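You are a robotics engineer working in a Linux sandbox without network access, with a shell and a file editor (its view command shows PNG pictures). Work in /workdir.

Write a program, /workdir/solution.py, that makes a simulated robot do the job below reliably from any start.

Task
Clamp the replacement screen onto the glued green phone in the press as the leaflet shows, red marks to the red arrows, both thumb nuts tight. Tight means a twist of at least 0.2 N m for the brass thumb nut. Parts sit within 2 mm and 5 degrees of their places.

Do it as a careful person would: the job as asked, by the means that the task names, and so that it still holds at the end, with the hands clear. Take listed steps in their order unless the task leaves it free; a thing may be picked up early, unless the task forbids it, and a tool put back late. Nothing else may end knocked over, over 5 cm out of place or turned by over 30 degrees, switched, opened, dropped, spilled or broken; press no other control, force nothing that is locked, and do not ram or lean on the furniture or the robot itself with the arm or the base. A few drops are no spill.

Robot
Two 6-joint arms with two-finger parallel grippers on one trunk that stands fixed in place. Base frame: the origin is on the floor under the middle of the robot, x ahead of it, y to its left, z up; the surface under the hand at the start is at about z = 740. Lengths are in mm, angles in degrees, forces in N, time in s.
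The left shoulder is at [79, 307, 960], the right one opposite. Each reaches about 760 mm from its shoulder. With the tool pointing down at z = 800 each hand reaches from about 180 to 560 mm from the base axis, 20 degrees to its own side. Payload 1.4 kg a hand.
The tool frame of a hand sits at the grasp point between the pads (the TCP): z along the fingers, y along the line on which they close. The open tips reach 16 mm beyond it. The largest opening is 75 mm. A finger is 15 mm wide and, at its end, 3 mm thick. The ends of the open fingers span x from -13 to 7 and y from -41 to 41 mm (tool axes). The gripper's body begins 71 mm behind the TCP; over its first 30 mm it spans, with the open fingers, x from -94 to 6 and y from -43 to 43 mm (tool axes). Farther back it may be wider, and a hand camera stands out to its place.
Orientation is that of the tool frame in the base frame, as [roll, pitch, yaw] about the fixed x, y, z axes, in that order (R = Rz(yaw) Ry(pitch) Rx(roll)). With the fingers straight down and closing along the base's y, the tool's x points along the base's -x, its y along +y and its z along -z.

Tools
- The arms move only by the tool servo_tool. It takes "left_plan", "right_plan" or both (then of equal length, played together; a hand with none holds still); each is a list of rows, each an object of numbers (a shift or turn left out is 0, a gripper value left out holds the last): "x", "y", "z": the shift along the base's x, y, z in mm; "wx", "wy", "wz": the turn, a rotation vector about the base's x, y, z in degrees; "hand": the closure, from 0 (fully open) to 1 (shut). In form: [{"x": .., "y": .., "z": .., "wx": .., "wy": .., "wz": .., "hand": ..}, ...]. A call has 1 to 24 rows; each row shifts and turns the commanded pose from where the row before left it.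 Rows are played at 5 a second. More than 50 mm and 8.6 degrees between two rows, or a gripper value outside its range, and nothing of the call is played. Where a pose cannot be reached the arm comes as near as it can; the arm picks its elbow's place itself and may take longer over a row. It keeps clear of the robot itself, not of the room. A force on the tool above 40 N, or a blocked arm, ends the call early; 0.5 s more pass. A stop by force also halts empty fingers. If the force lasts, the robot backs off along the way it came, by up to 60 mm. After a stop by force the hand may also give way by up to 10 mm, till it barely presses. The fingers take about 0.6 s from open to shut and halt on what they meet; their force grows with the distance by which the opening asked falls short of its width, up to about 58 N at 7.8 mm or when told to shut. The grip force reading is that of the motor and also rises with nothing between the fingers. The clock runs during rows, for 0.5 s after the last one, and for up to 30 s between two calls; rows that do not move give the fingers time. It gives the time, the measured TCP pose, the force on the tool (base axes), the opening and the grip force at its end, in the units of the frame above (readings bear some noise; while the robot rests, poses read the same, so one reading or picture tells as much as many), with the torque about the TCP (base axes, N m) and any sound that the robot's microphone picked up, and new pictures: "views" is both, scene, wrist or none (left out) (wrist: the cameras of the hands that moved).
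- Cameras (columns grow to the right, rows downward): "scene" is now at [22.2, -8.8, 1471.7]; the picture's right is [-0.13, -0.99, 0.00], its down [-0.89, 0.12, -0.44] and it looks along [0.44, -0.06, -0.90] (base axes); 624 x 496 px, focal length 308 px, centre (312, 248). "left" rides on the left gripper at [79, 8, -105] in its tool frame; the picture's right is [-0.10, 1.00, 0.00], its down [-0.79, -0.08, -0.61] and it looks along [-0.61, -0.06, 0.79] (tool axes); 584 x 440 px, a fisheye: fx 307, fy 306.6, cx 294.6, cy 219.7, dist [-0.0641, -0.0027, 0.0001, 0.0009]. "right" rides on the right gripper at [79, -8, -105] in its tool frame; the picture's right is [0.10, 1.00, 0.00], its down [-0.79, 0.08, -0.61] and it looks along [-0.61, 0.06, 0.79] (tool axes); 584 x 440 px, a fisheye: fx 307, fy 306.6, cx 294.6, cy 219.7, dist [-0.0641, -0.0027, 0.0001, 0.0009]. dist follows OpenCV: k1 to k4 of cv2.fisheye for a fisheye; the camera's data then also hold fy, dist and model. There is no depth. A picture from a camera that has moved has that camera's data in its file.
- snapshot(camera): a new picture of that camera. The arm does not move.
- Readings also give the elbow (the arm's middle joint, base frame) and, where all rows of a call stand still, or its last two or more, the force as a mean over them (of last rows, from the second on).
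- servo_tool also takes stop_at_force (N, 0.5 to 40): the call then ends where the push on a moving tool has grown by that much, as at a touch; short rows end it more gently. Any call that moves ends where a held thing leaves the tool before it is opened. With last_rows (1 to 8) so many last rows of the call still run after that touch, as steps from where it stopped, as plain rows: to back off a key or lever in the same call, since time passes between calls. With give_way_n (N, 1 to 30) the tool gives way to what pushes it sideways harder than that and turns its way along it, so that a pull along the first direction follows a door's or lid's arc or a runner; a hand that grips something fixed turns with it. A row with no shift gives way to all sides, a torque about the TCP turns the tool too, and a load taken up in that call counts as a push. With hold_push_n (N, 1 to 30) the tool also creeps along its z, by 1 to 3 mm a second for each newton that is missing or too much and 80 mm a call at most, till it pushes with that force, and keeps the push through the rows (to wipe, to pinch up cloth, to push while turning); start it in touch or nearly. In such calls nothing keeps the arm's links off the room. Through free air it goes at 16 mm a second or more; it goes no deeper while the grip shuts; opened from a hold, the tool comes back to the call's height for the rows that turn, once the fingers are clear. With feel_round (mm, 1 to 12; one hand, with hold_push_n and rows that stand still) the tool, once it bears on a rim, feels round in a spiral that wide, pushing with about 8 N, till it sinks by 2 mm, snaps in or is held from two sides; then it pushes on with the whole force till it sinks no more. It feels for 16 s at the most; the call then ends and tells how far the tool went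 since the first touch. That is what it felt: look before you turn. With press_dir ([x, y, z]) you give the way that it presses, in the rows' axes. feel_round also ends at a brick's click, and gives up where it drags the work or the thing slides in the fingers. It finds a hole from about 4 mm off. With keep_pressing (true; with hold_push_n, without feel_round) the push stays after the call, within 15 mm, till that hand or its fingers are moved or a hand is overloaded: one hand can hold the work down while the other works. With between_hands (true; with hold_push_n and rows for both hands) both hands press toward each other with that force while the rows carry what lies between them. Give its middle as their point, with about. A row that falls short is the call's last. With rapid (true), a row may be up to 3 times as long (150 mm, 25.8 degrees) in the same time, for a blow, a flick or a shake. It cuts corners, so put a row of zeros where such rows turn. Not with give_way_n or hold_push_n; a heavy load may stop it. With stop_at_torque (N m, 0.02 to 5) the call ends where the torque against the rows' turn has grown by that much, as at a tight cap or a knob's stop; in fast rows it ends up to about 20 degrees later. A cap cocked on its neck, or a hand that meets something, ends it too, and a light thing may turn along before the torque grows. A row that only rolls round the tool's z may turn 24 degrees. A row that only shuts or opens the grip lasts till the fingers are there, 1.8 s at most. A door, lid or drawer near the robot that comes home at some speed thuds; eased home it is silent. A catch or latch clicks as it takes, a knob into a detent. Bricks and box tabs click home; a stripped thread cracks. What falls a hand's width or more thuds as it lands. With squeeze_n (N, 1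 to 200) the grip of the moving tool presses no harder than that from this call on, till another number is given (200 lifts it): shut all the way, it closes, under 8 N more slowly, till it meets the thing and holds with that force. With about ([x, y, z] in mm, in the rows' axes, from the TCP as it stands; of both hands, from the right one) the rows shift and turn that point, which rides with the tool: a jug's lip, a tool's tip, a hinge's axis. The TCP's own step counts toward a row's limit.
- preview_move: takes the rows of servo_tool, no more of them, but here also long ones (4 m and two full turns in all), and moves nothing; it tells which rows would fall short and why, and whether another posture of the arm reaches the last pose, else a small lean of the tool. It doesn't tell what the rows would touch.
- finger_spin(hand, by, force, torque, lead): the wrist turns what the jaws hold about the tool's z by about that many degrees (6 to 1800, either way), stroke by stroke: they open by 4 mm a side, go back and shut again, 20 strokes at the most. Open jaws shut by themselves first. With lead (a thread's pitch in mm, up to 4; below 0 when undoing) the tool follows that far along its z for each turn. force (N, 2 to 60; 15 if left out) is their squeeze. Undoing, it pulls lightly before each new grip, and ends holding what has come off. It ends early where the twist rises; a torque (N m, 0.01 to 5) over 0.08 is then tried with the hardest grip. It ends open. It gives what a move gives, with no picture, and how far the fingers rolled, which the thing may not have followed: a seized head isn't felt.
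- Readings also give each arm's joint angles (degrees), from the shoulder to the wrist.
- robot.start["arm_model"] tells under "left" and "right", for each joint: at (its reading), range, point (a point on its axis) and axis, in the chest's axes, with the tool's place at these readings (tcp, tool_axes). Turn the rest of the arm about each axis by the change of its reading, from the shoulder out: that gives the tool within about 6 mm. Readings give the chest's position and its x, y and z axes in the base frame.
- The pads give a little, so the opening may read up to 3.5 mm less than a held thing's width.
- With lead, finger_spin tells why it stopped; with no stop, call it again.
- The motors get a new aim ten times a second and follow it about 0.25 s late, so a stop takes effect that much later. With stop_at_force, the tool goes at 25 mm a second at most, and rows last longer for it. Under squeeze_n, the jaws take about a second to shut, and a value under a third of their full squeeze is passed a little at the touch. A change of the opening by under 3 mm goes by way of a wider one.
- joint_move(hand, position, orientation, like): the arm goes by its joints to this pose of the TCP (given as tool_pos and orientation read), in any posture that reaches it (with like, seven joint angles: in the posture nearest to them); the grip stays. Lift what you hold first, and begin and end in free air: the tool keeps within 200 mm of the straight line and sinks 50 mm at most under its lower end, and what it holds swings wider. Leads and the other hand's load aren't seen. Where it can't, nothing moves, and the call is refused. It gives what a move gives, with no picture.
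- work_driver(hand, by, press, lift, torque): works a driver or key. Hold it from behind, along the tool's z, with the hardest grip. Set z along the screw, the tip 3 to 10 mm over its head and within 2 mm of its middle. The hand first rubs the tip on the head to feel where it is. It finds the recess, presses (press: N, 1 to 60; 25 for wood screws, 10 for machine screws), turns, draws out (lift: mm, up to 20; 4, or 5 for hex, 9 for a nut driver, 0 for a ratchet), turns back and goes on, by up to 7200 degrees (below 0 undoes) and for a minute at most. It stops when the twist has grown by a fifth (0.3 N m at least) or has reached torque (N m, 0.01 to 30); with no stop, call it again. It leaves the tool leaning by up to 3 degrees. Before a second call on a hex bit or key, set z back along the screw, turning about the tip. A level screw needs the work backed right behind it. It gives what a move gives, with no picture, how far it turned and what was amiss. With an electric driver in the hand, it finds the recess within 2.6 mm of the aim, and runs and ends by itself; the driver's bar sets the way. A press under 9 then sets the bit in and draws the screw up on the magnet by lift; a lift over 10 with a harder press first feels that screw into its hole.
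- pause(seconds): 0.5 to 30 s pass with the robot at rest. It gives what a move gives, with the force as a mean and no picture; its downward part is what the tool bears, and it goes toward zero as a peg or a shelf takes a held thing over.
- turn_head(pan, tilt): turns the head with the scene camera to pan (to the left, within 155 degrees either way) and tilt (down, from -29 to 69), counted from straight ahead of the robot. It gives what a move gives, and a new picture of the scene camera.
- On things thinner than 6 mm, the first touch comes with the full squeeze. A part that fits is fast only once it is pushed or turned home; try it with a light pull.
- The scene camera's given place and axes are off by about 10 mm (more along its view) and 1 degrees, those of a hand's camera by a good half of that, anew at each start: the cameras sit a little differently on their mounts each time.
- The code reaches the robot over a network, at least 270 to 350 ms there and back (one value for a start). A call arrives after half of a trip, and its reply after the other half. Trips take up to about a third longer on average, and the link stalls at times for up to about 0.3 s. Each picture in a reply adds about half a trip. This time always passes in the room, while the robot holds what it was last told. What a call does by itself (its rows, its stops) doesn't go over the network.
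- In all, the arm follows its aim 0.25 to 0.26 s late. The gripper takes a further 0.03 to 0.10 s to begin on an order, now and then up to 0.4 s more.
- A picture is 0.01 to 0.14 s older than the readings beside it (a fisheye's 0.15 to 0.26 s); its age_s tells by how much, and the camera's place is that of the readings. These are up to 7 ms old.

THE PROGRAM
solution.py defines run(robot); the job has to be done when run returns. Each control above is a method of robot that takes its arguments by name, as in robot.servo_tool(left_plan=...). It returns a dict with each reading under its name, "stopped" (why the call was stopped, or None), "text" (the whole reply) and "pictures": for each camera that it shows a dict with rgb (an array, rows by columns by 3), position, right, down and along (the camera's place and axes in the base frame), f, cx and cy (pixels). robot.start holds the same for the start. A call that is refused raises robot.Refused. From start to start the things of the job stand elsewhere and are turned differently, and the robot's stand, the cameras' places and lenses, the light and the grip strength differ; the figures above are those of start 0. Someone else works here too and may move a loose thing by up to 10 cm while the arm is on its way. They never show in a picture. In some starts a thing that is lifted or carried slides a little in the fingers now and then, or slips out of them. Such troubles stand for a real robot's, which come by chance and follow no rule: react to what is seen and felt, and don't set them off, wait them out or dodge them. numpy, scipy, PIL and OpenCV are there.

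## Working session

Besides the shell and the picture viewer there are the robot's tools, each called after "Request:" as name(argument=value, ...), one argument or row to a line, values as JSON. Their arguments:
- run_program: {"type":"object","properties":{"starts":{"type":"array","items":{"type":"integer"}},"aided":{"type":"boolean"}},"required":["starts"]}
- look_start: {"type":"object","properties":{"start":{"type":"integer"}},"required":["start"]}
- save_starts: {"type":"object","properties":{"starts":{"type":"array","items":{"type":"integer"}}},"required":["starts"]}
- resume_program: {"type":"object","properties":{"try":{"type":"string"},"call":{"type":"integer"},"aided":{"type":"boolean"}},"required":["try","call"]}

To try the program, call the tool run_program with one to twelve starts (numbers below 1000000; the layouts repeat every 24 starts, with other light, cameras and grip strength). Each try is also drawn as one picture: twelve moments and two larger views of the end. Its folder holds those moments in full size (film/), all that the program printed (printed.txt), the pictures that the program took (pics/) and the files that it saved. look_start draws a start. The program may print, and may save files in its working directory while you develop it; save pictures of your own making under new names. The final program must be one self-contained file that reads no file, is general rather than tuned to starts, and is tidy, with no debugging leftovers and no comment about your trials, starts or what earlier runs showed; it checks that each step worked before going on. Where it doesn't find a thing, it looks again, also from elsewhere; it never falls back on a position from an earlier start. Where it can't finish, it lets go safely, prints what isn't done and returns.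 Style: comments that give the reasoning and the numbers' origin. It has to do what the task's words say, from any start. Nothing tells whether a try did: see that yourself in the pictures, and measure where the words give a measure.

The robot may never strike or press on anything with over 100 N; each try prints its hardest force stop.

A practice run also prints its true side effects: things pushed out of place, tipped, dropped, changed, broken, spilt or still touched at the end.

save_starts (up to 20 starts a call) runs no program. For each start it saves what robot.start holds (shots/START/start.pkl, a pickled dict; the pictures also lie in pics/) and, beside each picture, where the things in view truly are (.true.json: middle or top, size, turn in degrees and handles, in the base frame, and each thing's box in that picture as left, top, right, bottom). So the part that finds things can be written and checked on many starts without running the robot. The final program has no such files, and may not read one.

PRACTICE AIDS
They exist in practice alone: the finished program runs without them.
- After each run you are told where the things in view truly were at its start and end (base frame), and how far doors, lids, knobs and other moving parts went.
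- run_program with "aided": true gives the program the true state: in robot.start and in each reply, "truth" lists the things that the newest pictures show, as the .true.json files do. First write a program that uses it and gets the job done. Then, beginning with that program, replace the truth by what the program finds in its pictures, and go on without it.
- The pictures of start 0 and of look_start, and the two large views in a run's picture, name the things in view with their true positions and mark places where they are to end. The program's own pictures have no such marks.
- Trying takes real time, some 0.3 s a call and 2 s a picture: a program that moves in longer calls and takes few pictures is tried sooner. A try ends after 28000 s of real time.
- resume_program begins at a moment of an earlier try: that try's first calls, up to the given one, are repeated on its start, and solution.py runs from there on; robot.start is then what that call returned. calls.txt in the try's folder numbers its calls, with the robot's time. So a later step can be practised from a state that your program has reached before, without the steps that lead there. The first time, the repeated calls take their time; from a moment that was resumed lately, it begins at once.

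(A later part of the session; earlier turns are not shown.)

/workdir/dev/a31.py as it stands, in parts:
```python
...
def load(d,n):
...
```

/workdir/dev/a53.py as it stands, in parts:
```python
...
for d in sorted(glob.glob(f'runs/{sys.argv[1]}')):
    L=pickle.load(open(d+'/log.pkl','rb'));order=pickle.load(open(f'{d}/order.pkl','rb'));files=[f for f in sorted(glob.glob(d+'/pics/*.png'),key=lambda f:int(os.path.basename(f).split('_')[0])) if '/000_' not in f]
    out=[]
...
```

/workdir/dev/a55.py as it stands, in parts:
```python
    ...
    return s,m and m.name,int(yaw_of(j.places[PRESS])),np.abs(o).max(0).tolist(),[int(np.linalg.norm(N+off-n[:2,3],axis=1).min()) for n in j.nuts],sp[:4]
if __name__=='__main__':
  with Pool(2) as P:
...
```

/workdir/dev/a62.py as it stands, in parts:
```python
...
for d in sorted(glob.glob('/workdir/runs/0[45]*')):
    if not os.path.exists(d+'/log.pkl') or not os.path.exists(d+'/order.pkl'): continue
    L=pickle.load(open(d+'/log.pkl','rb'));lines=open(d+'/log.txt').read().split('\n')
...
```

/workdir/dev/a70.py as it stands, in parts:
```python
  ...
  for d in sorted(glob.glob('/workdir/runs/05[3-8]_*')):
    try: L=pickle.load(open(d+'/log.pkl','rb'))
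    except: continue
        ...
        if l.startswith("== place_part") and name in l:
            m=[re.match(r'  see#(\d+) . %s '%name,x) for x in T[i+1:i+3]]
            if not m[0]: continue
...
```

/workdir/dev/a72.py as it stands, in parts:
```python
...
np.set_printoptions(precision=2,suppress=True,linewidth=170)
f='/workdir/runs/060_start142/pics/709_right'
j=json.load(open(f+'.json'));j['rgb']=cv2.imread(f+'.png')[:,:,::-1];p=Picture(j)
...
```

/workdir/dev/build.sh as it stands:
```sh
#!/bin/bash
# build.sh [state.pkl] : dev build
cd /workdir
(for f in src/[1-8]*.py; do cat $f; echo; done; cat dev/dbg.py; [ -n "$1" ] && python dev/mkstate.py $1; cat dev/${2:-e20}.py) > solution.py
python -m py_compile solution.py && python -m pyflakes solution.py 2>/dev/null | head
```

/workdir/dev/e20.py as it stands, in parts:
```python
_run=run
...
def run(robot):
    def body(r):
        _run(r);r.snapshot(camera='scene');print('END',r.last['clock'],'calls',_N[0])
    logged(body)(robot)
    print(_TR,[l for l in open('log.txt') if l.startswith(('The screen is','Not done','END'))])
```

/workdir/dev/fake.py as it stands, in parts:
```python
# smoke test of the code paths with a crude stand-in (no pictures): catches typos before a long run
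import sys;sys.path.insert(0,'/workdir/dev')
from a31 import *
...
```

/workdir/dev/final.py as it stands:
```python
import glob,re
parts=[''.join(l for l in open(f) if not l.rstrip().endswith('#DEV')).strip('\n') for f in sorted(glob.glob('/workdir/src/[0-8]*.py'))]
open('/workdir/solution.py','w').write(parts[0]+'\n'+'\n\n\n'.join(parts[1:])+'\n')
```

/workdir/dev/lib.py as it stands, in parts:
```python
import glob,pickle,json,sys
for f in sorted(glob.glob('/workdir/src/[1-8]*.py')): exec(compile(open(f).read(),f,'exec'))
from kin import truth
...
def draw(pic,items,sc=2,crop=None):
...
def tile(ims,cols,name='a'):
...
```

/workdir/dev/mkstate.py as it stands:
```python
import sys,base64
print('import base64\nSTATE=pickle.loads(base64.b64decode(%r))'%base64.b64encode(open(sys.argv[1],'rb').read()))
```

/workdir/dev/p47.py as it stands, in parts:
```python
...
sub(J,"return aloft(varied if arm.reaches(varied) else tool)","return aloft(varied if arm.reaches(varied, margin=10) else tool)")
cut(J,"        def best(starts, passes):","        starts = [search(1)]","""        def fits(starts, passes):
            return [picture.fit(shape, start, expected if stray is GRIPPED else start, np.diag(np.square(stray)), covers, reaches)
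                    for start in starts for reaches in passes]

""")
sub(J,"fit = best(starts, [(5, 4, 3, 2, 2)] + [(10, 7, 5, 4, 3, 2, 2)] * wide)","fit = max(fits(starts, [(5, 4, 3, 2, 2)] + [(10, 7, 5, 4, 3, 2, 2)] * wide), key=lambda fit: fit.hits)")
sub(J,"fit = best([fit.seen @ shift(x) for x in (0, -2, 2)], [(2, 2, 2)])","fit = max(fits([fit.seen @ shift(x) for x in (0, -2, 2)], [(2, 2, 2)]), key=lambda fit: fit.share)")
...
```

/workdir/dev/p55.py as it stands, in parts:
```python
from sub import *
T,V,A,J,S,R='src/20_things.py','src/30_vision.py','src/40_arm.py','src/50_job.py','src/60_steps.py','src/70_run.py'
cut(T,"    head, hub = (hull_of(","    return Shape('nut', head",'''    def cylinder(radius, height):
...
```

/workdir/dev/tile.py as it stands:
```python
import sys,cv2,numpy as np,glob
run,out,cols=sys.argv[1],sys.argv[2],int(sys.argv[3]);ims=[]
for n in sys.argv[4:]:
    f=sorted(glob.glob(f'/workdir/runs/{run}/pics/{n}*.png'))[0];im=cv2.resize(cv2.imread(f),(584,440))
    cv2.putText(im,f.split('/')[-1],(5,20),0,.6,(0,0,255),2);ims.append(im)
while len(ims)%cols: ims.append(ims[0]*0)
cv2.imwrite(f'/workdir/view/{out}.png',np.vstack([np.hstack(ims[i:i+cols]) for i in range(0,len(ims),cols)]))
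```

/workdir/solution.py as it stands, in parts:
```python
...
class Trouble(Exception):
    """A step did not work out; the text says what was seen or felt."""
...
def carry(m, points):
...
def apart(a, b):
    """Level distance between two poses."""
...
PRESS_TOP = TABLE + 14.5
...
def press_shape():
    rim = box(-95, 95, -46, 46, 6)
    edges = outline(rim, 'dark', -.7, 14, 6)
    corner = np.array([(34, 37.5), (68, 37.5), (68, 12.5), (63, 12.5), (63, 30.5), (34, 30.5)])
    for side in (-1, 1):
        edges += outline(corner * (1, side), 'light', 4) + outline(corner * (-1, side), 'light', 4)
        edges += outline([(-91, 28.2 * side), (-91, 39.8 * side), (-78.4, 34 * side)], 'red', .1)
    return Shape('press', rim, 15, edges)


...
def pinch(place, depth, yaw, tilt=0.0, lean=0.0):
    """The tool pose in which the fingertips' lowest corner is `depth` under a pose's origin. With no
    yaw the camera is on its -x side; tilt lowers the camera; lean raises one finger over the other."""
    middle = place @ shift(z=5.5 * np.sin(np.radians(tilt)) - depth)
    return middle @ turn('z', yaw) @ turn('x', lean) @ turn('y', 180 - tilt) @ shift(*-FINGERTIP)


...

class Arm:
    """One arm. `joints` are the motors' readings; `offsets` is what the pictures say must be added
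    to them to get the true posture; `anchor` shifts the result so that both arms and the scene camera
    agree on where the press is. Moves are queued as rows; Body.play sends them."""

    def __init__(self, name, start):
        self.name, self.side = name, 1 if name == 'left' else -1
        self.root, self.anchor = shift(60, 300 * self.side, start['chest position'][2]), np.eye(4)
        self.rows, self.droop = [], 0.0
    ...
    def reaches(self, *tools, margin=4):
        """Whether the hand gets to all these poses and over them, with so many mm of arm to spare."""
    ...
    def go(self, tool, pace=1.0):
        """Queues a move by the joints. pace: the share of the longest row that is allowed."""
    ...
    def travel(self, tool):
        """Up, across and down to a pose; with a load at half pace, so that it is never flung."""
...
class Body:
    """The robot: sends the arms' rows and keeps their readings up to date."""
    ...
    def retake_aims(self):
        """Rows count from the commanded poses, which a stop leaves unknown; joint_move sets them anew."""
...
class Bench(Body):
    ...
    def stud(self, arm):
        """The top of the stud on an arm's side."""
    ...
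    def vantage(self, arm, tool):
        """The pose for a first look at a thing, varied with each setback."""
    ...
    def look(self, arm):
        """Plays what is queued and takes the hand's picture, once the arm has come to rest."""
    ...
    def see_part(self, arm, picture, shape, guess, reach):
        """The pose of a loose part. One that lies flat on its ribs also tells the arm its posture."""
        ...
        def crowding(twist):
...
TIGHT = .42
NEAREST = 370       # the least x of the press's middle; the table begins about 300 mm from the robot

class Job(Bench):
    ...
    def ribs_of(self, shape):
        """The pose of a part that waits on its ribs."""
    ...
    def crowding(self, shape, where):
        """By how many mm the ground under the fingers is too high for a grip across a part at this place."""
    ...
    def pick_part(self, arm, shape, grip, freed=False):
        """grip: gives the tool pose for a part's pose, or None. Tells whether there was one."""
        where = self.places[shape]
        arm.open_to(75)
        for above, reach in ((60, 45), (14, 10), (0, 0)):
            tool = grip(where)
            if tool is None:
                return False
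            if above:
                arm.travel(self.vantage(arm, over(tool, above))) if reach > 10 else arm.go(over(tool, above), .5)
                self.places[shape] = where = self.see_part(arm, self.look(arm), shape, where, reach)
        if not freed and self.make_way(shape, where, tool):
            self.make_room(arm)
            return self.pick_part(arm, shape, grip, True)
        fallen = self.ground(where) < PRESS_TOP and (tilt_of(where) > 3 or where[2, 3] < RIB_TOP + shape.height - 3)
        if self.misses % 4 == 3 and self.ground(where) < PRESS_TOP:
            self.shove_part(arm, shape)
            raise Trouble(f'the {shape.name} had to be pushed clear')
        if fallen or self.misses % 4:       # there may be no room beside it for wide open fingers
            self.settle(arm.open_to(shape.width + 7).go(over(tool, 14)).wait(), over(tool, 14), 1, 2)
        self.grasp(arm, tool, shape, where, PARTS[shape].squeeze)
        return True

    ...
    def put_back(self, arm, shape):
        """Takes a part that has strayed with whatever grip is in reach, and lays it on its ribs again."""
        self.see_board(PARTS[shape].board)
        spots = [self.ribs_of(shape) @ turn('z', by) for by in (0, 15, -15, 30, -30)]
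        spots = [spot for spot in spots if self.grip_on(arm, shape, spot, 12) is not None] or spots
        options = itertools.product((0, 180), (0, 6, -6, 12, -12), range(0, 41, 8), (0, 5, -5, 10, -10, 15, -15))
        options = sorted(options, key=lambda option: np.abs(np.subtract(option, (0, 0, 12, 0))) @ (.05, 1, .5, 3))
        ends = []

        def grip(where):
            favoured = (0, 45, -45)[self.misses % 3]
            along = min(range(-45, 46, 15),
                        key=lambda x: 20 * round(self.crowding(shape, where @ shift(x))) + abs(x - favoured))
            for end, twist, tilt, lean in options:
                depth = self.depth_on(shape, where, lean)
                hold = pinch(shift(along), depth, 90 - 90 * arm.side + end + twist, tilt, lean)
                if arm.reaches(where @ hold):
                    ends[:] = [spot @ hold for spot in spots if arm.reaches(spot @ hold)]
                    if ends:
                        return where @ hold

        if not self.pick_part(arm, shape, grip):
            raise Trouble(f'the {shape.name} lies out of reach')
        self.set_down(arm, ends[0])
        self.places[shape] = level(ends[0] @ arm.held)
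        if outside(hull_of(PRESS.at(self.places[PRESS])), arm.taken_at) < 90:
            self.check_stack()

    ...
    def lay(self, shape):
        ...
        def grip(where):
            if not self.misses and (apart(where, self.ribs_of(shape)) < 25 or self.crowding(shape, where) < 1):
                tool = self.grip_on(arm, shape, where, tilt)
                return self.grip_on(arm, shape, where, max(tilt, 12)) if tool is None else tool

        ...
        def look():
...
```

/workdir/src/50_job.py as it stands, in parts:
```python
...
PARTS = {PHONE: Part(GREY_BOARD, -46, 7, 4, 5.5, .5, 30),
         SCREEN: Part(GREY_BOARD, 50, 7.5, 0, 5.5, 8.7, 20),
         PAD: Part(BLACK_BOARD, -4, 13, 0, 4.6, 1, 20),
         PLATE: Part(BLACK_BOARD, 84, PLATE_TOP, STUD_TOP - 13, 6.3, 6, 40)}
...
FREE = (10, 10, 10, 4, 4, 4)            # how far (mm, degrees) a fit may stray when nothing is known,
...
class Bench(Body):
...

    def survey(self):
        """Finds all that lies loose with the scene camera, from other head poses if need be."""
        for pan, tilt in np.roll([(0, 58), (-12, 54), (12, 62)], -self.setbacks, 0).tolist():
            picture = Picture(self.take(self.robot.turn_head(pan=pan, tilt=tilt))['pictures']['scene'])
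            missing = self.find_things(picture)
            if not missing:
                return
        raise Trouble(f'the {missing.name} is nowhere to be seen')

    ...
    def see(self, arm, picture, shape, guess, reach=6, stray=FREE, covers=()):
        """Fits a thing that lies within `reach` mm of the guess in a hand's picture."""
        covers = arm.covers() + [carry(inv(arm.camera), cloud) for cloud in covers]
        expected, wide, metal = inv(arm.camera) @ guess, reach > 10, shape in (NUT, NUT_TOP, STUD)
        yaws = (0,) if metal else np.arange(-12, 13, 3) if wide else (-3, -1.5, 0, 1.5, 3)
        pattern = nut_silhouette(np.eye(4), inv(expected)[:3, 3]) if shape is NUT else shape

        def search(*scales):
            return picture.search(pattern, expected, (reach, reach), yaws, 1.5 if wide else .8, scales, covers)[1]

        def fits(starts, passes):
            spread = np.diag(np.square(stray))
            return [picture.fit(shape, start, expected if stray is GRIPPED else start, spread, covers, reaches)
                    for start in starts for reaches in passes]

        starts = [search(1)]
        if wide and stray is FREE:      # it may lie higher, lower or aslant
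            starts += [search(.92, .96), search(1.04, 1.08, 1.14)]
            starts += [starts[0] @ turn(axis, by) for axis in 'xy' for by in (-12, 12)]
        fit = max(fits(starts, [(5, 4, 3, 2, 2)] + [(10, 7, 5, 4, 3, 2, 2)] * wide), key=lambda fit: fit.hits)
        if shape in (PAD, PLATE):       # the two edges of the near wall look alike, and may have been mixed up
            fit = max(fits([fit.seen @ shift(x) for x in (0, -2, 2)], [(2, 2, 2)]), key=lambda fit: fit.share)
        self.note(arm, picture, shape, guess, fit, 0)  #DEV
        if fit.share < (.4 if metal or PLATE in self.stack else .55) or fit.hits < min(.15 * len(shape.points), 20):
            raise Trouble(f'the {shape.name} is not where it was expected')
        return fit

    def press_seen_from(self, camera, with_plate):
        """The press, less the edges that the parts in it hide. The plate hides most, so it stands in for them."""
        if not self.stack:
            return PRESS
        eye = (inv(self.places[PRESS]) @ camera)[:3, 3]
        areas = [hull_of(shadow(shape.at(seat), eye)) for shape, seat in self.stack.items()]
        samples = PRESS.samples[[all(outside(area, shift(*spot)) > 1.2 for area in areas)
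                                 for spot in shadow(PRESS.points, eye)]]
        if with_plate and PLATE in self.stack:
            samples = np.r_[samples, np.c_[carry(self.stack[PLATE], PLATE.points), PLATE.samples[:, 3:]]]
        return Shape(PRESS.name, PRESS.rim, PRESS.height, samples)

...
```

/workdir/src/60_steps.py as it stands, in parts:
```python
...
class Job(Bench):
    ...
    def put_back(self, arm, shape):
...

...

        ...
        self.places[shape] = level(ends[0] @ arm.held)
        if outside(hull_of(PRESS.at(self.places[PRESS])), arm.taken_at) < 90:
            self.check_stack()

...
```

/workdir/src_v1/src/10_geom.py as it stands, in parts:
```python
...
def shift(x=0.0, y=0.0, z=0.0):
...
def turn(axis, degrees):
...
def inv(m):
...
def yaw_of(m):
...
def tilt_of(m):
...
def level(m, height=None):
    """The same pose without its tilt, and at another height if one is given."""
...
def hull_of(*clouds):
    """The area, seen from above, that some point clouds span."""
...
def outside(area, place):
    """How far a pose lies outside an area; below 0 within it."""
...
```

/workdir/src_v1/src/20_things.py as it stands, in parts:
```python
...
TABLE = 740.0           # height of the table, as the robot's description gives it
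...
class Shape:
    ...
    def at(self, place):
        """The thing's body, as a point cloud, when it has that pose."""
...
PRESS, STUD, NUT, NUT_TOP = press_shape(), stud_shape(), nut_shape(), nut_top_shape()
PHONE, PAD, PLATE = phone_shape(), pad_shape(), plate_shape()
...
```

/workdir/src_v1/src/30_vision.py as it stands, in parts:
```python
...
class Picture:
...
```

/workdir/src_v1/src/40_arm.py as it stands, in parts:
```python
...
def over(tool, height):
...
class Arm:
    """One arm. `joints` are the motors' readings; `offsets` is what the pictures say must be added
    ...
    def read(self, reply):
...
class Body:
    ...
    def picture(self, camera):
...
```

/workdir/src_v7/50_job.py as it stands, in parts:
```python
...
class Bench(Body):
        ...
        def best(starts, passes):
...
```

```bash
cd /workdir && sed -n "/held thing left/,\$p" runs/065_start142/log.txt | grep -v "nudge\|TRUTH \(lay\|put\|ori\|sur\|pick\)\|press score" | sed 's/  */ /g; s/score 0.00 //; s/; nut.*//; s/ off \[.*//' | cut -c1-200 | head -24; ls runs/065_start142/pics | grep png | tail -18 | tr '\n' ' '; P=$(ls runs/065_start142/pics | grep png | tail -12 | sed 's/.png//' | grep -v left | head -6); python dev/tile.py 065_start142 t 3 $P
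```

```text
 !call 66 servo_tool stopped in row 24 (right hand): the held thing left the tool; the commanded pose is now the measured one ['stopped in row 24 (right hand): the held thing left the tool; the comman
 TRUTH place_part phone 458,-22,758 -87 t0; screen 457,-22,760 -87 t0; pad 470,-119,779 -46 t141; plate 532,-15,744 -88 t0
TROUBLE call 68 a move ended early (stopped in row 24 (right hand): the held thing left the tool; the commanded pose is now the measured one) | work lay place_part misfit look play
Looking again, since a move ended early (stopped in row 24 (right hand): the held thing left the tool; the commanded pose is now the measured one).
== free_hands [] call 68 t 884.5
 TRUTH free_hands phone 458,-22,758 -87 t0; screen 457,-22,760 -87 t0; pad 470,-119,779 -46 t141; plate 532,-15,744 -88 t0
== orient [] call 69 t 890.2
== survey [] call 69 t 890.2
== lay ['pad'] call 73 t 904.2
== put_back ['right', 'pad'] call 76 t 914.1
 see#78 r black board share 1.00 hits 110 at [ 487.68 -409.4 745.83 0.07 0.07 -77.31] vs guess [-6.19 -9.14 -0.17 0.01 0.09 -2.31]
== pick_part ['right', 'pad', <function Job.put_back.<locals>.grip at 0x7fdf75477740>] call 78 t 919.2
 see#81 r pad share 0.59 hits 50 at [445.25 -66.4 749.12 6.15 -0.95 -58.28] vs guess [-43.61 -39.96 -9.88 5.1 3.15 22.65]
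 see#83 r pad share 0.07 hits 7 at [442.44 -78.93 747.83 5.01 -1.55 -63.48] vs guess [ 9.22 -9.04 -0.08 -0.61 -1.29 -5.14]
TROUBLE call 83 the pad is not where it was expected | work lay put_back pick_part see_part see
Looking again, since the pad is not where it was expected.
== free_hands [] call 83 t 932.4
 TRUTH free_hands phone 458,-22,758 -87 t0; screen 457,-22,760 -87 t0; pad 452,-128,772 -68 t133; plate 532,-15,744 -88 t0
== orient [] call 85 t 940.0
== survey [] call 85 t 940.0
== lay ['pad'] call 89 t 953.4
== put_back ['right', 'pad'] call 92 t 963.5
 see#94 r black board share 1.00 hits 111 at [ 485.44 -412.26 745.99 -0.12 -0. -77.46] vs guess [-2.11 -7.73 -0.01 -0.09 -0.07 -2.46]
== pick_part ['right', 'pad', <function Job.put_back.<locals>.grip at 0x7fdf75476ca0>] call 94 t 968.8
447_scene.png 449_left.png 450_right.png 455_right.png 458_right.png 460_right.png 464_scene.png 466_left.png 467_right.png 472_right.png 475_right.png 477_right.png 480_scene.png 482_left.png 483_right.png 488_right.png 491_right.png 493_scene.png 
```

View /workdir/view/t.png

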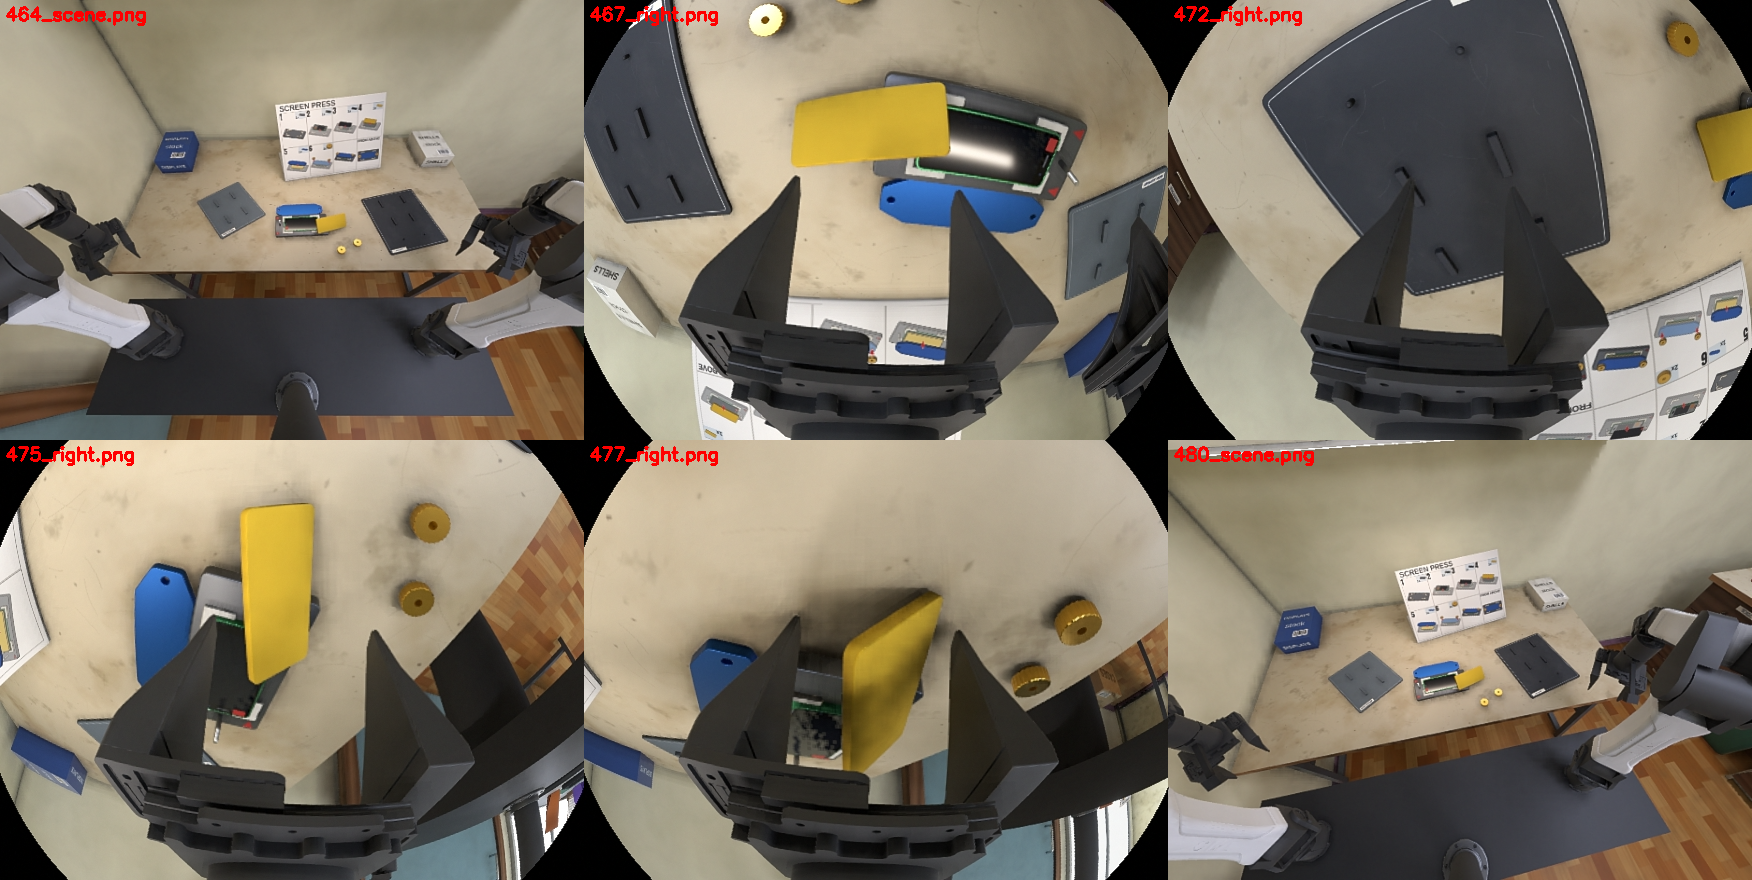

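```bash
cd /workdir && cat > dev/ed.py <<'E'
def sub(f,a,b):
    f='/workdir/src/'+f;s=open(f).read();assert s.count(a)==1,(f,a,s.count(a));open(f,'w').write(s.replace(a,b))
A,J,S='40_arm.py','50_job.py','60_steps.py'
E
python - <<'E'
exec(open('/workdir/dev/ed.py').read())
sub(J,'''        if shape in (PAD, PLATE):       # the two edges''','''        if reach > 10 and stray is FREE and shape in PARTS and fit.share < .9:
            steep = max(fits(self.propped_up(arm, picture, shape, guess), [(7, 5, 4, 3, 2, 2)]), key=lambda fit: fit.hits)
            fit = steep if steep.hits > 1.15 * fit.hits else fit
        if shape in (PAD, PLATE):       # the two edges''')
sub(J,'''    def press_seen_from(self''','''    def propped_up(self, arm, picture, shape, guess):
        """The likeliest poses, in the camera's frame, of a part that leans on a stud or on the press."""
        hits = []
        for pitch, roll in itertools.product(range(-40, 41, 20), range(-60, 61, 20)):
            lie = level(guess, 0) @ turn('y', pitch) @ turn('x', roll)
            plane = inv(arm.camera) @ over(lie, TABLE - shape.at(lie)[:, 2].min())
            if inv(plane)[2, 3] > 20:       # else its face is turned away
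                hits.append(picture.search(shape, plane, (55, 55), range(-36, 37, 6), 2.5, (1, 1.08), arm.covers()))
        return [seen for _, seen in sorted(hits, key=lambda hit: hit[0])[-8:]]

    def press_seen_from(self''')
E
cat > dev/a73.py <<'E'
import sys,time;sys.path.insert(0,'/workdir/dev')
from lib import *
def cases(run):
    d='/workdir/runs/'+run;L=pickle.load(open(d+'/log.pkl','rb'));order=pickle.load(open(d+'/order.pkl','rb'))
    files=sorted(glob.glob(d+'/pics/*.png'),key=lambda f:int(f.split('/')[-1].split('_')[0]))[-len(order):]
    for e in L:
        yield e,files[order.index(e['n'])]
def pic(f):
    j=json.load(open(f[:-4]+'.json'));j['rgb']=cv2.imread(f)[:,:,::-1];return Picture(j)
class FA:
    covers=Arm.covers
    def __init__(s,e): s.camera,s.mount,s.opening=e['camera'],e['mount'],e['opening']
SH={s.name:s for s in PARTS}
J=Job.__new__(Job);last=[None]
J.note=lambda arm,p,shape,guess,fit,sc:last.__setitem__(0,fit)
def refit(e,f,reach=45):
    p=pic(f);t=time.time()
    try: J.see(FA(e),p,SH[e['shape']],e['guess'],reach)
    except Trouble: pass
    fit=last[0];w=e['camera']@fit.seen
    print(f.split('runs/')[1],e['shape'],'was %.2f now %.2f hits %.0f'%(e['share'],fit.share,fit.hits),w[:3,3].round(),'yaw %.0f tilt %.0f (was %.0f) %.1fs'%(yaw_of(w),tilt_of(w),tilt_of(e['camera']@e['seen']),time.time()-t))
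    return draw(p,[(SH[e['shape']],fit.seen)],1)
if __name__=='__main__':
    ims=[]
    for r in sys.argv[1:]:
      for d in sorted(glob.glob('/workdir/runs/'+r)):
        T=open(d+'/log.txt').read().split('\n')
        import re
        first={int(m[1]) for a,b in zip(T,T[1:]) if a.startswith('== pick_part') and (m:=re.match(r'  see#(\d+)',b))}
        for e,f in cases(d.split('/')[-1]):
            if e['n'] in first and e['share']<.9: ims.append(refit(e,f))
    tile(ims[:6],3,'t')
E
python dev/a73.py 065_start142 '05[678]_*'
```

```text
Traceback (most recent call last):
  File "/workdir/dev/a73.py", line 31, in <module>
    if e['n'] in first and e['share']<.9: ims.append(refit(e,f))
                                                     ~~~~~^^^^^
  File "/workdir/dev/a73.py", line 18, in refit
    try: J.see(FA(e),p,SH[e['shape']],e['guess'],reach)
         ~~~~~^^^^^^^^^^^^^^^^^^^^^^^^^^^^^^^^^^^^^^^^^
  File "/workdir/src/50_job.py", line 171, in see
    if fit.share < (.4 if metal or PLATE in self.stack else .55) or fit.hits < min(.15 * len(shape.points), 20):
                                            ^^^^^^^^^^
AttributeError: 'Job' object has no attribute 'stack'
```

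```bash
cd /workdir && sed -i 's/^J=Job.__new__(Job);/J=Job.__new__(Job);J.stack={};/' dev/a73.py && python dev/a73.py 065_start142 '05[678]_*' | sed 's/pics.//; s/.png//'
```

```text
065_start142/458_right pad was 0.59 now 1.00 hits 101 [ 477. -131.  782.] yaw -47 tilt 40 (was 6) 2.0s
065_start142/475_right pad was 0.74 now 0.74 hits 77 [ 457. -126.  734.] yaw -70 tilt 12 (was 12) 2.0s
065_start142/491_right pad was 0.49 now 0.76 hits 75 [ 452. -144.  780.] yaw -69 tilt 43 (was 12) 1.5s
056_start83/094_left screen was 0.82 now 0.82 hits 134 [480. 260. 753.] yaw -92 tilt 1 (was 1) 4.1s
056_start84/209_right plate was 0.84 now 0.84 hits 104 [388. -34. 759.] yaw -90 tilt 22 (was 22) 3.5s
056_start84/246_right plate was 0.85 now 0.85 hits 132 [394. -43. 759.] yaw -91 tilt 23 (was 23) 2.9s
056_start85/133_left screen was 0.70 now 0.70 hits 112 [565. 360. 757.] yaw -80 tilt 0 (was 0) 4.5s
056_start86/081_left screen was 0.87 now 0.87 hits 144 [526. 233. 752.] yaw -111 tilt 1 (was 1) 5.2s
056_start86/106_left screen was 0.89 now 0.89 hits 146 [517. 237. 756.] yaw -113 tilt 2 (was 2) 5.3s
056_start87/086_left screen was 0.89 now 0.89 hits 146 [516. 189. 753.] yaw -107 tilt 0 (was 0) 4.2s
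056_start88/107_left screen was 0.85 now 0.85 hits 141 [549. 283. 755.] yaw -101 tilt 0 (was 0) 4.8s
056_start90/101_left screen was 0.88 now 0.88 hits 143 [563. 312. 754.] yaw -58 tilt 0 (was 0) 4.4s
056_start91/087_left screen was 0.85 now 0.85 hits 140 [495. 307. 754.] yaw -69 tilt 1 (was 1) 3.9s
056_start92/084_left screen was 0.78 now 0.78 hits 131 [515. 384. 755.] yaw -71 tilt 1 (was 1) 4.2s
057_start101/095_left screen was 0.85 now 0.85 hits 140 [580. 239. 754.] yaw -120 tilt 1 (was 1) 4.4s
057_start101/324_right plate was 0.88 now 0.88 hits 128 [419.  -1. 761.] yaw -88 tilt 31 (was 31) 3.8s
057_start105/132_left screen was 0.83 now 0.83 hits 137 [577. 222. 753.] yaw -69 tilt 1 (was 1) 4.9s
057_start95/088_left screen was 0.83 now 0.83 hits 139 [568. 342. 754.] yaw -77 tilt 1 (was 1) 4.9s
057_start97/093_left screen was 0.88 now 0.88 hits 145 [580. 337. 753.] yaw -70 tilt 1 (was 1) 4.9s
057_start98/145_left screen was 0.86 now 0.86 hits 139 [538. 167. 753.] yaw -79 tilt 1 (was 1) 4.8s
057_start99/140_left screen was 0.85 now 0.85 hits 141 [567. 291. 753.] yaw -72 tilt 1 (was 1) 4.7s
058_start107/099_left screen was 0.81 now 0.81 hits 135 [457. 239. 753.] yaw -92 tilt 0 (was 0) 4.8s
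058_start109/082_left screen was 0.85 now 0.85 hits 143 [550. 356. 755.] yaw -79 tilt 0 (was 0) 4.9s
058_start110/104_left screen was 0.89 now 0.89 hits 148 [532. 269. 753.] yaw -111 tilt 0 (was 0) 4.9s
058_start111/118_left screen was 0.87 now 0.87 hits 143 [516. 203. 753.] yaw -106 tilt 1 (was 1) 4.2s
058_start112/107_left screen was 0.88 now 0.88 hits 145 [537. 274. 755.] yaw -101 tilt 0 (was 0) 3.8s
058_start113/094_left screen was 0.75 now 0.75 hits 123 [543. 177. 749.] yaw -72 tilt 1 (was 1) 3.8s
058_start114/146_left screen was 0.89 now 0.89 hits 145 [549. 301. 754.] yaw -58 tilt 1 (was 1) 3.9s
058_start115/073_left screen was 0.84 now 0.84 hits 139 [473. 305. 754.] yaw -69 tilt 0 (was 0) 4.0s
058_start116/079_left screen was 0.77 now 0.77 hits 129 [508. 373. 754.] yaw -70 tilt 1 (was 1) 4.9s
058_start118/089_left screen was 0.89 now 0.89 hits 146 [593. 295. 754.] yaw -54 tilt 1 (was 1) 4.6s
```

View /workdir/view/t.png

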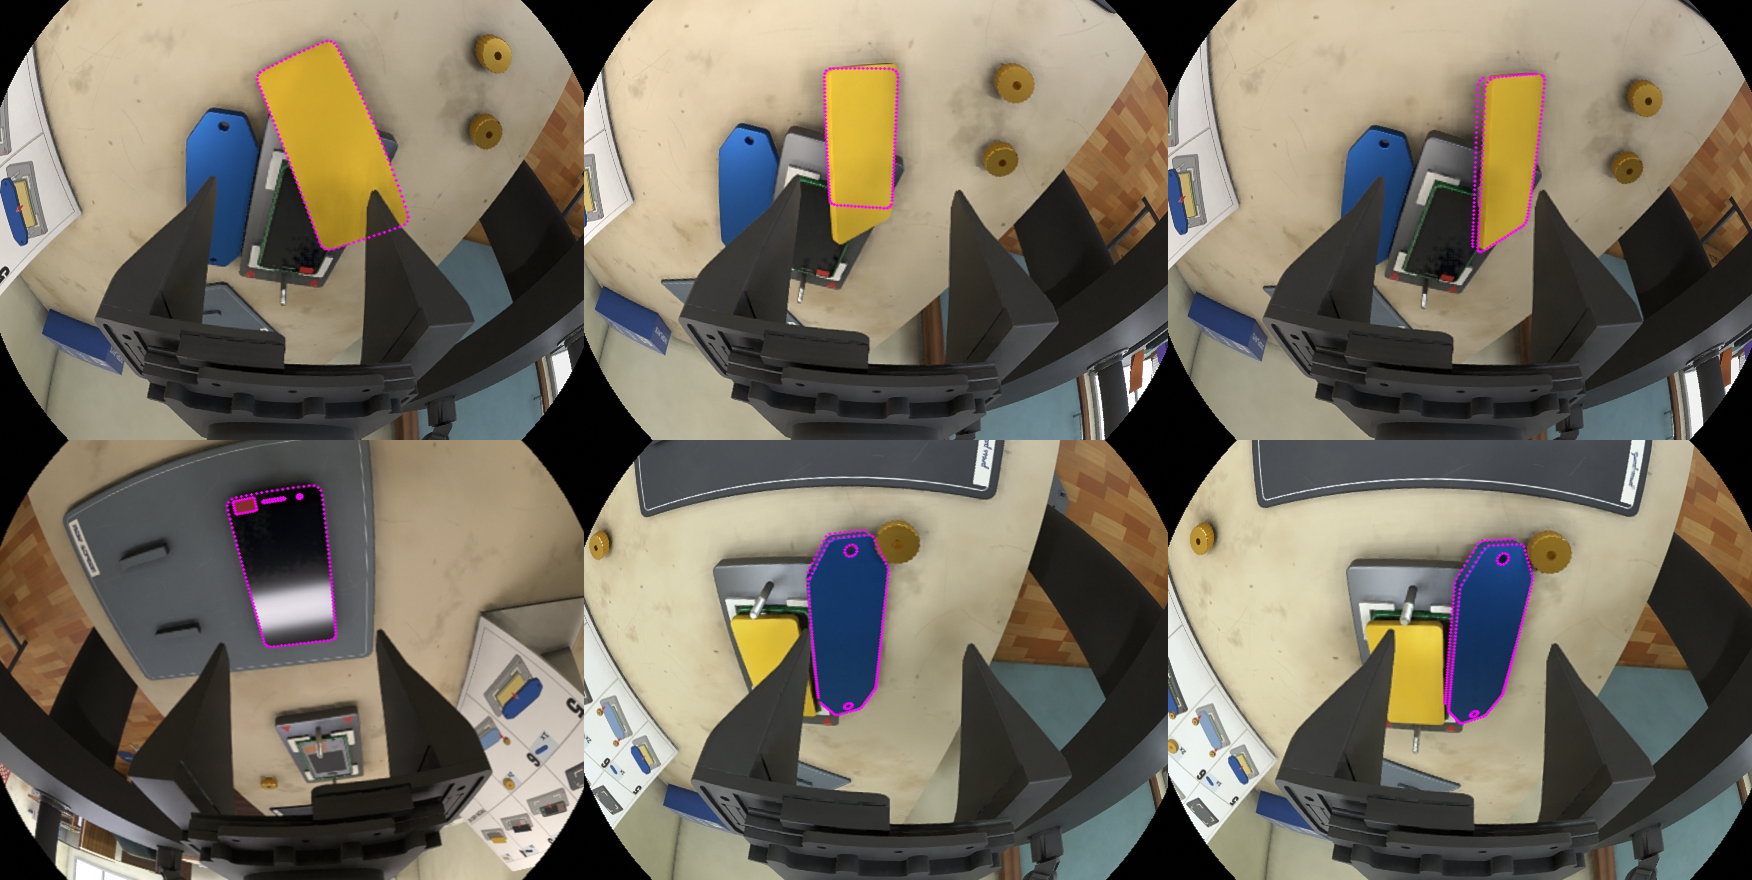

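```bash
cd /workdir && python - <<'E'
exec(open('/workdir/dev/ed.py').read())
sub(J,'''        if reach > 10 and stray is FREE and shape in PARTS and fit.share < .9:
            steep = max(fits(self.propped_up(arm, picture, shape, guess), [(7, 5, 4, 3, 2, 2)]), key=lambda fit: fit.hits)
            fit = steep if steep.hits > 1.15 * fit.hits else fit
''','''        if wide and stray is FREE and shape in PARTS and fit.share < .9 and self.by_press(guess):
            steep = best(self.propped_up(arm, picture, shape, guess), [(7, 5, 4, 3, 2, 2)])
            steep = best([steep.seen @ shift(y=y) @ turn('x', roll) for y in (0, -2, 2) for roll in (0, -6, 6)], [(3, 2, 2)])
            fit = steep if steep.hits > 1.05 * fit.hits else fit
''')
sub(J,'''        starts = [search(1)]
''','''        def best(starts, passes):
            return max(fits(starts, passes), key=lambda fit: fit.hits)

        starts = [search(1)]
''')
sub(J,"fit = max(fits(starts, [(5, 4, 3, 2, 2)] + [(10, 7, 5, 4, 3, 2, 2)] * wide), key=lambda fit: fit.hits)","fit = best(starts, [(5, 4, 3, 2, 2)] + [(10, 7, 5, 4, 3, 2, 2)] * wide)")
sub(J,'''    def survey(self):''','''    def by_press(self, place):
        """Whether a part that lies there may touch the press: the longest is 175 mm long."""
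        return outside(hull_of(PRESS.at(self.places[PRESS])), place) < 90

    def survey(self):''')
sub(S,"if outside(hull_of(PRESS.at(self.places[PRESS])), arm.taken_at) < 90:","if self.by_press(arm.taken_at):")
E
sed -i 's/J.stack={};/J.stack={};J.by_press=lambda p:abs(p[1,3])<150;/' dev/a73.py; python dev/a73.py 065_start142 '056_start84' 057_start101 | sed 's/pics.//; s/.png//'
```

```text
065_start142/458_right pad was 0.59 now 1.00 hits 101 [ 477. -131.  782.] yaw -47 tilt 40 (was 6) 1.9s
065_start142/475_right pad was 0.74 now 0.81 hits 83 [ 455. -142.  774.] yaw -70 tilt 47 (was 12) 1.9s
065_start142/491_right pad was 0.49 now 0.92 hits 92 [ 449. -143.  774.] yaw -69 tilt 47 (was 12) 1.9s
056_start84/209_right plate was 0.84 now 0.84 hits 104 [388. -34. 759.] yaw -90 tilt 22 (was 22) 3.3s
056_start84/246_right plate was 0.85 now 0.85 hits 132 [394. -43. 759.] yaw -91 tilt 23 (was 23) 3.1s
057_start101/095_left screen was 0.85 now 0.85 hits 140 [580. 239. 754.] yaw -120 tilt 1 (was 1) 0.5s
057_start101/324_right plate was 0.88 now 0.88 hits 129 [419.  -1. 762.] yaw -88 tilt 31 (was 31) 3.6s
```

View /workdir/view/t.png

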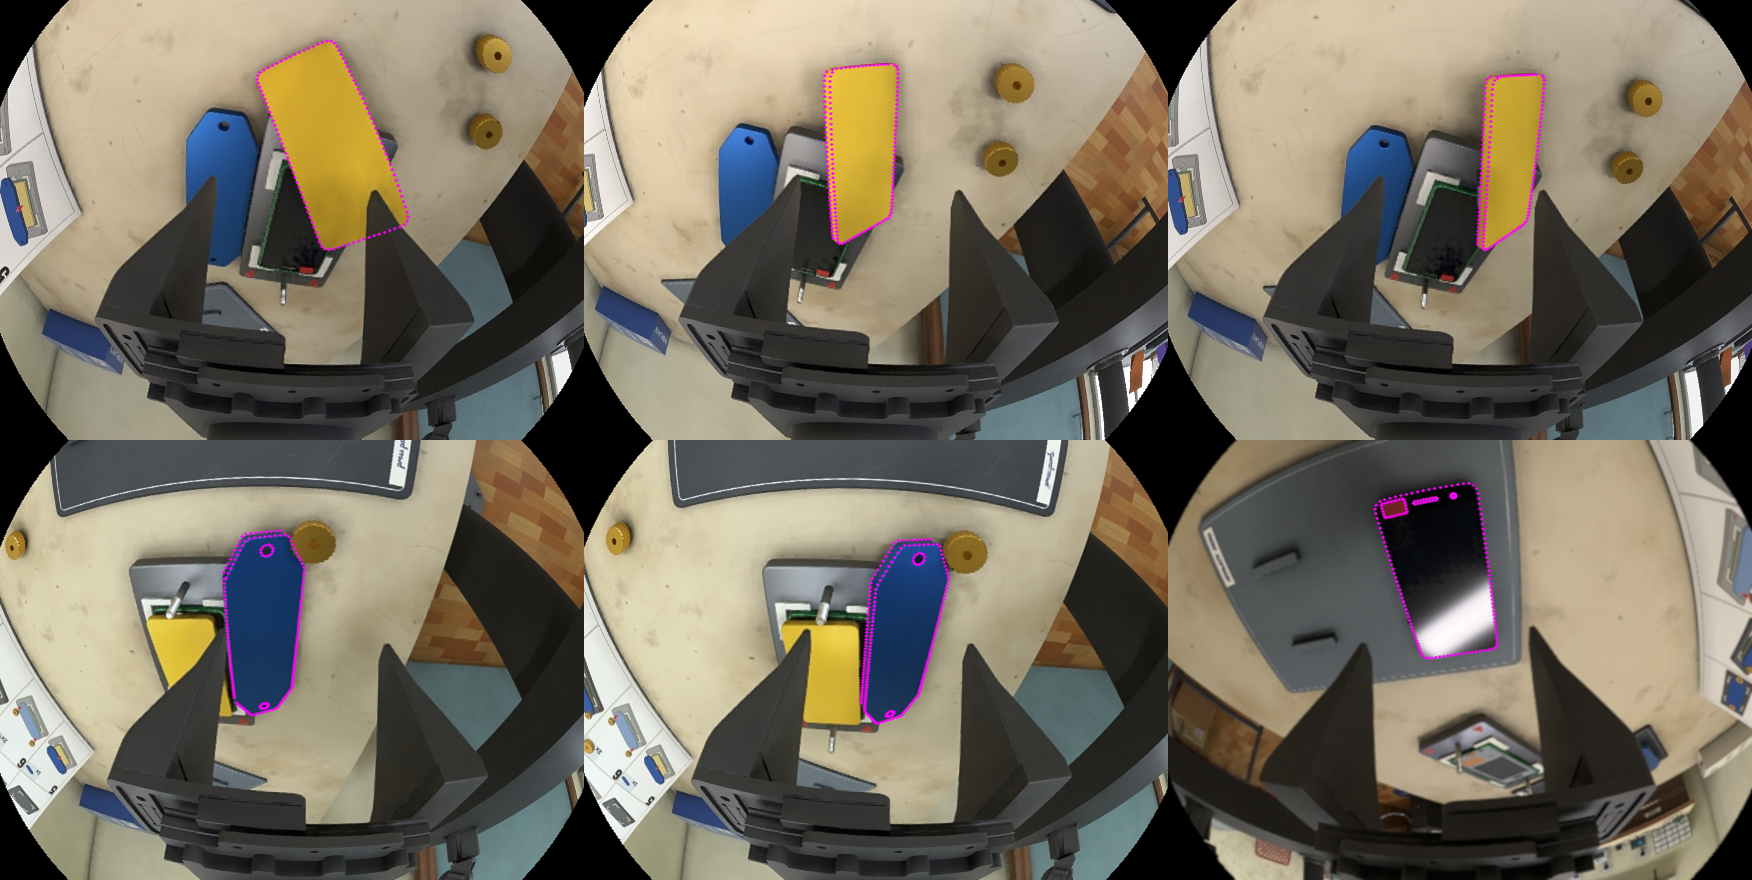

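```bash
cd /workdir && python - <<'E'
exec(open('/workdir/dev/ed.py').read())
sub(J,'''            steep = best([steep.seen @ shift(y=y) @ turn('x', roll) for y in (0, -2, 2) for roll in (0, -6, 6)], [(3, 2, 2)])
''','''            starts = [steep.seen @ shift(y=y) @ turn('x', roll) for y in (0, -2, 2) for roll in (0, -6, 6)]
            steep = best(starts, [(3, 2, 2)])
''')
sub(A,"5.5 * np.sin(np.radians(tilt)) - depth","5.5 * np.sin(np.radians(abs(tilt))) - depth")
sub(A,'''class Arm:''','''def clears_table(tool):
    """Whether a slanted hand's camera, knuckles and body stay over the boards and the press's base."""
    corners = [(x, side * y, z) for x, y, z in ((100, 25, -95), (0, 63, -67), (-94, 50, -66)) for side in (-1, 1)]
    return carry(tool, corners)[:, 2].min() > PRESS_TOP + 10


class Arm:''')
sub(S,'''        for above, reach in ((60, 45), (14, 10), (0, 0)):
            tool = grip(where)
            if tool is None:
                return False
            if above:
                arm.travel(self.vantage(arm, over(tool, above))) if reach > 10 else arm.go(over(tool, above), .5)
                self.places[shape] = where = self.see_part(arm, self.look(arm), shape, where, reach)
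''','''        for above, reach in ((60, 45), (50, 20), (14, 10), (0, 0)):
            tool = grip(where)
            if tool is None:
                return False
            if above and (reach != 20 or tilt_of(where) > 15):      # what lies aslant gets a look square on
                arm.travel(self.vantage(arm, over(tool, above))) if reach > 20 else arm.go(over(tool, above), .5)
                self.places[shape] = where = self.see_part(arm, self.look(arm), shape, where, reach)
''')
sub(S,'''        for side in (-1, 1):
            finger = where @''','''        if any(outside(hull_of(shape.at(where)), self.stud(arm)) < 10 for arm in self.arms):
            return False        # the studs are needed as handles
        for side in (-1, 1):
            finger = where @''')
sub(S,"range(0, 41, 8), (0, 5, -5","range(-16, 41, 8), (0, 5, -5")
sub(S,"if arm.reaches(where @ hold):","if clears_table(where @ hold) and arm.reaches(where @ hold):")
sub(S,'''            if not self.misses and (apart(where, self.ribs_of(shape)) < 25 or self.crowding(shape, where) < 1):
''','''            free = apart(where, self.ribs_of(shape)) < 25 or self.crowding(shape, where) < 1
            if free and tilt_of(where) < 20 and not self.misses:
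''')
sub(S,"NEAREST = 370       # the least x of the press's middle; the table begins about 300 mm from the robot","NEAREST = 370       # the least x of the press's middle, which keeps all of it on the table")
E
cat > dev/e33.py <<'E'
import random
class Done(Exception): pass
def _stop(self,side): raise Done
Job.put_nut_on=_stop
_DROPS={'phone':1,'screen':1,'pad':2,'plate':2};_ARMED=[None]
_pp=Job.place_part
def _place(self,arm,shape):
    if _DROPS[shape.name]>0: _DROPS[shape.name]-=1;_ARMED[0]=[arm,int(random.random()<.35)]
    try: _pp(self,arm,shape)
    finally: _ARMED[0]=None
Job.place_part=_place
_pl=Body.play
def _play(self,**o):
    a=_ARMED[0]
    if a and a[0].rows:
        if a[1]: a[1]-=1
        else:
            arm=a[0];_ARMED[0]=None
            left=np.cumsum([[r.get('x',0),r.get('y',0)] for r in arm.rows][::-1],0)[::-1];d=np.linalg.norm(left,axis=1)
            k=int(np.argmin(abs(d-random.random()*min(d[0],190))));arm.rows=arm.rows[:k+2];arm.rows[k]['hand']=1-(arm.opening+8)/75
            print('DROP',arm.load.name,left[k])
            _pl(self);self.retake_aims();raise Trouble('drop%d'%_N[0])
    _pl(self,**o)
Body.play=_play
E
(cat dev/e33.py; sed 's/>=7/>=4/; s/print(_TR,/print([t[:44].replace("a move ended early (stopped in ","") for t in _TR],/' dev/e20.py) > dev/e34.py; python dev/final.py; python dev/lint.py | grep -v "arg.*self"; awk 'length>120' solution.py; bash dev/build.sh "" e34
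```

```text
unused globals ['run']
unknown attrs set()
```

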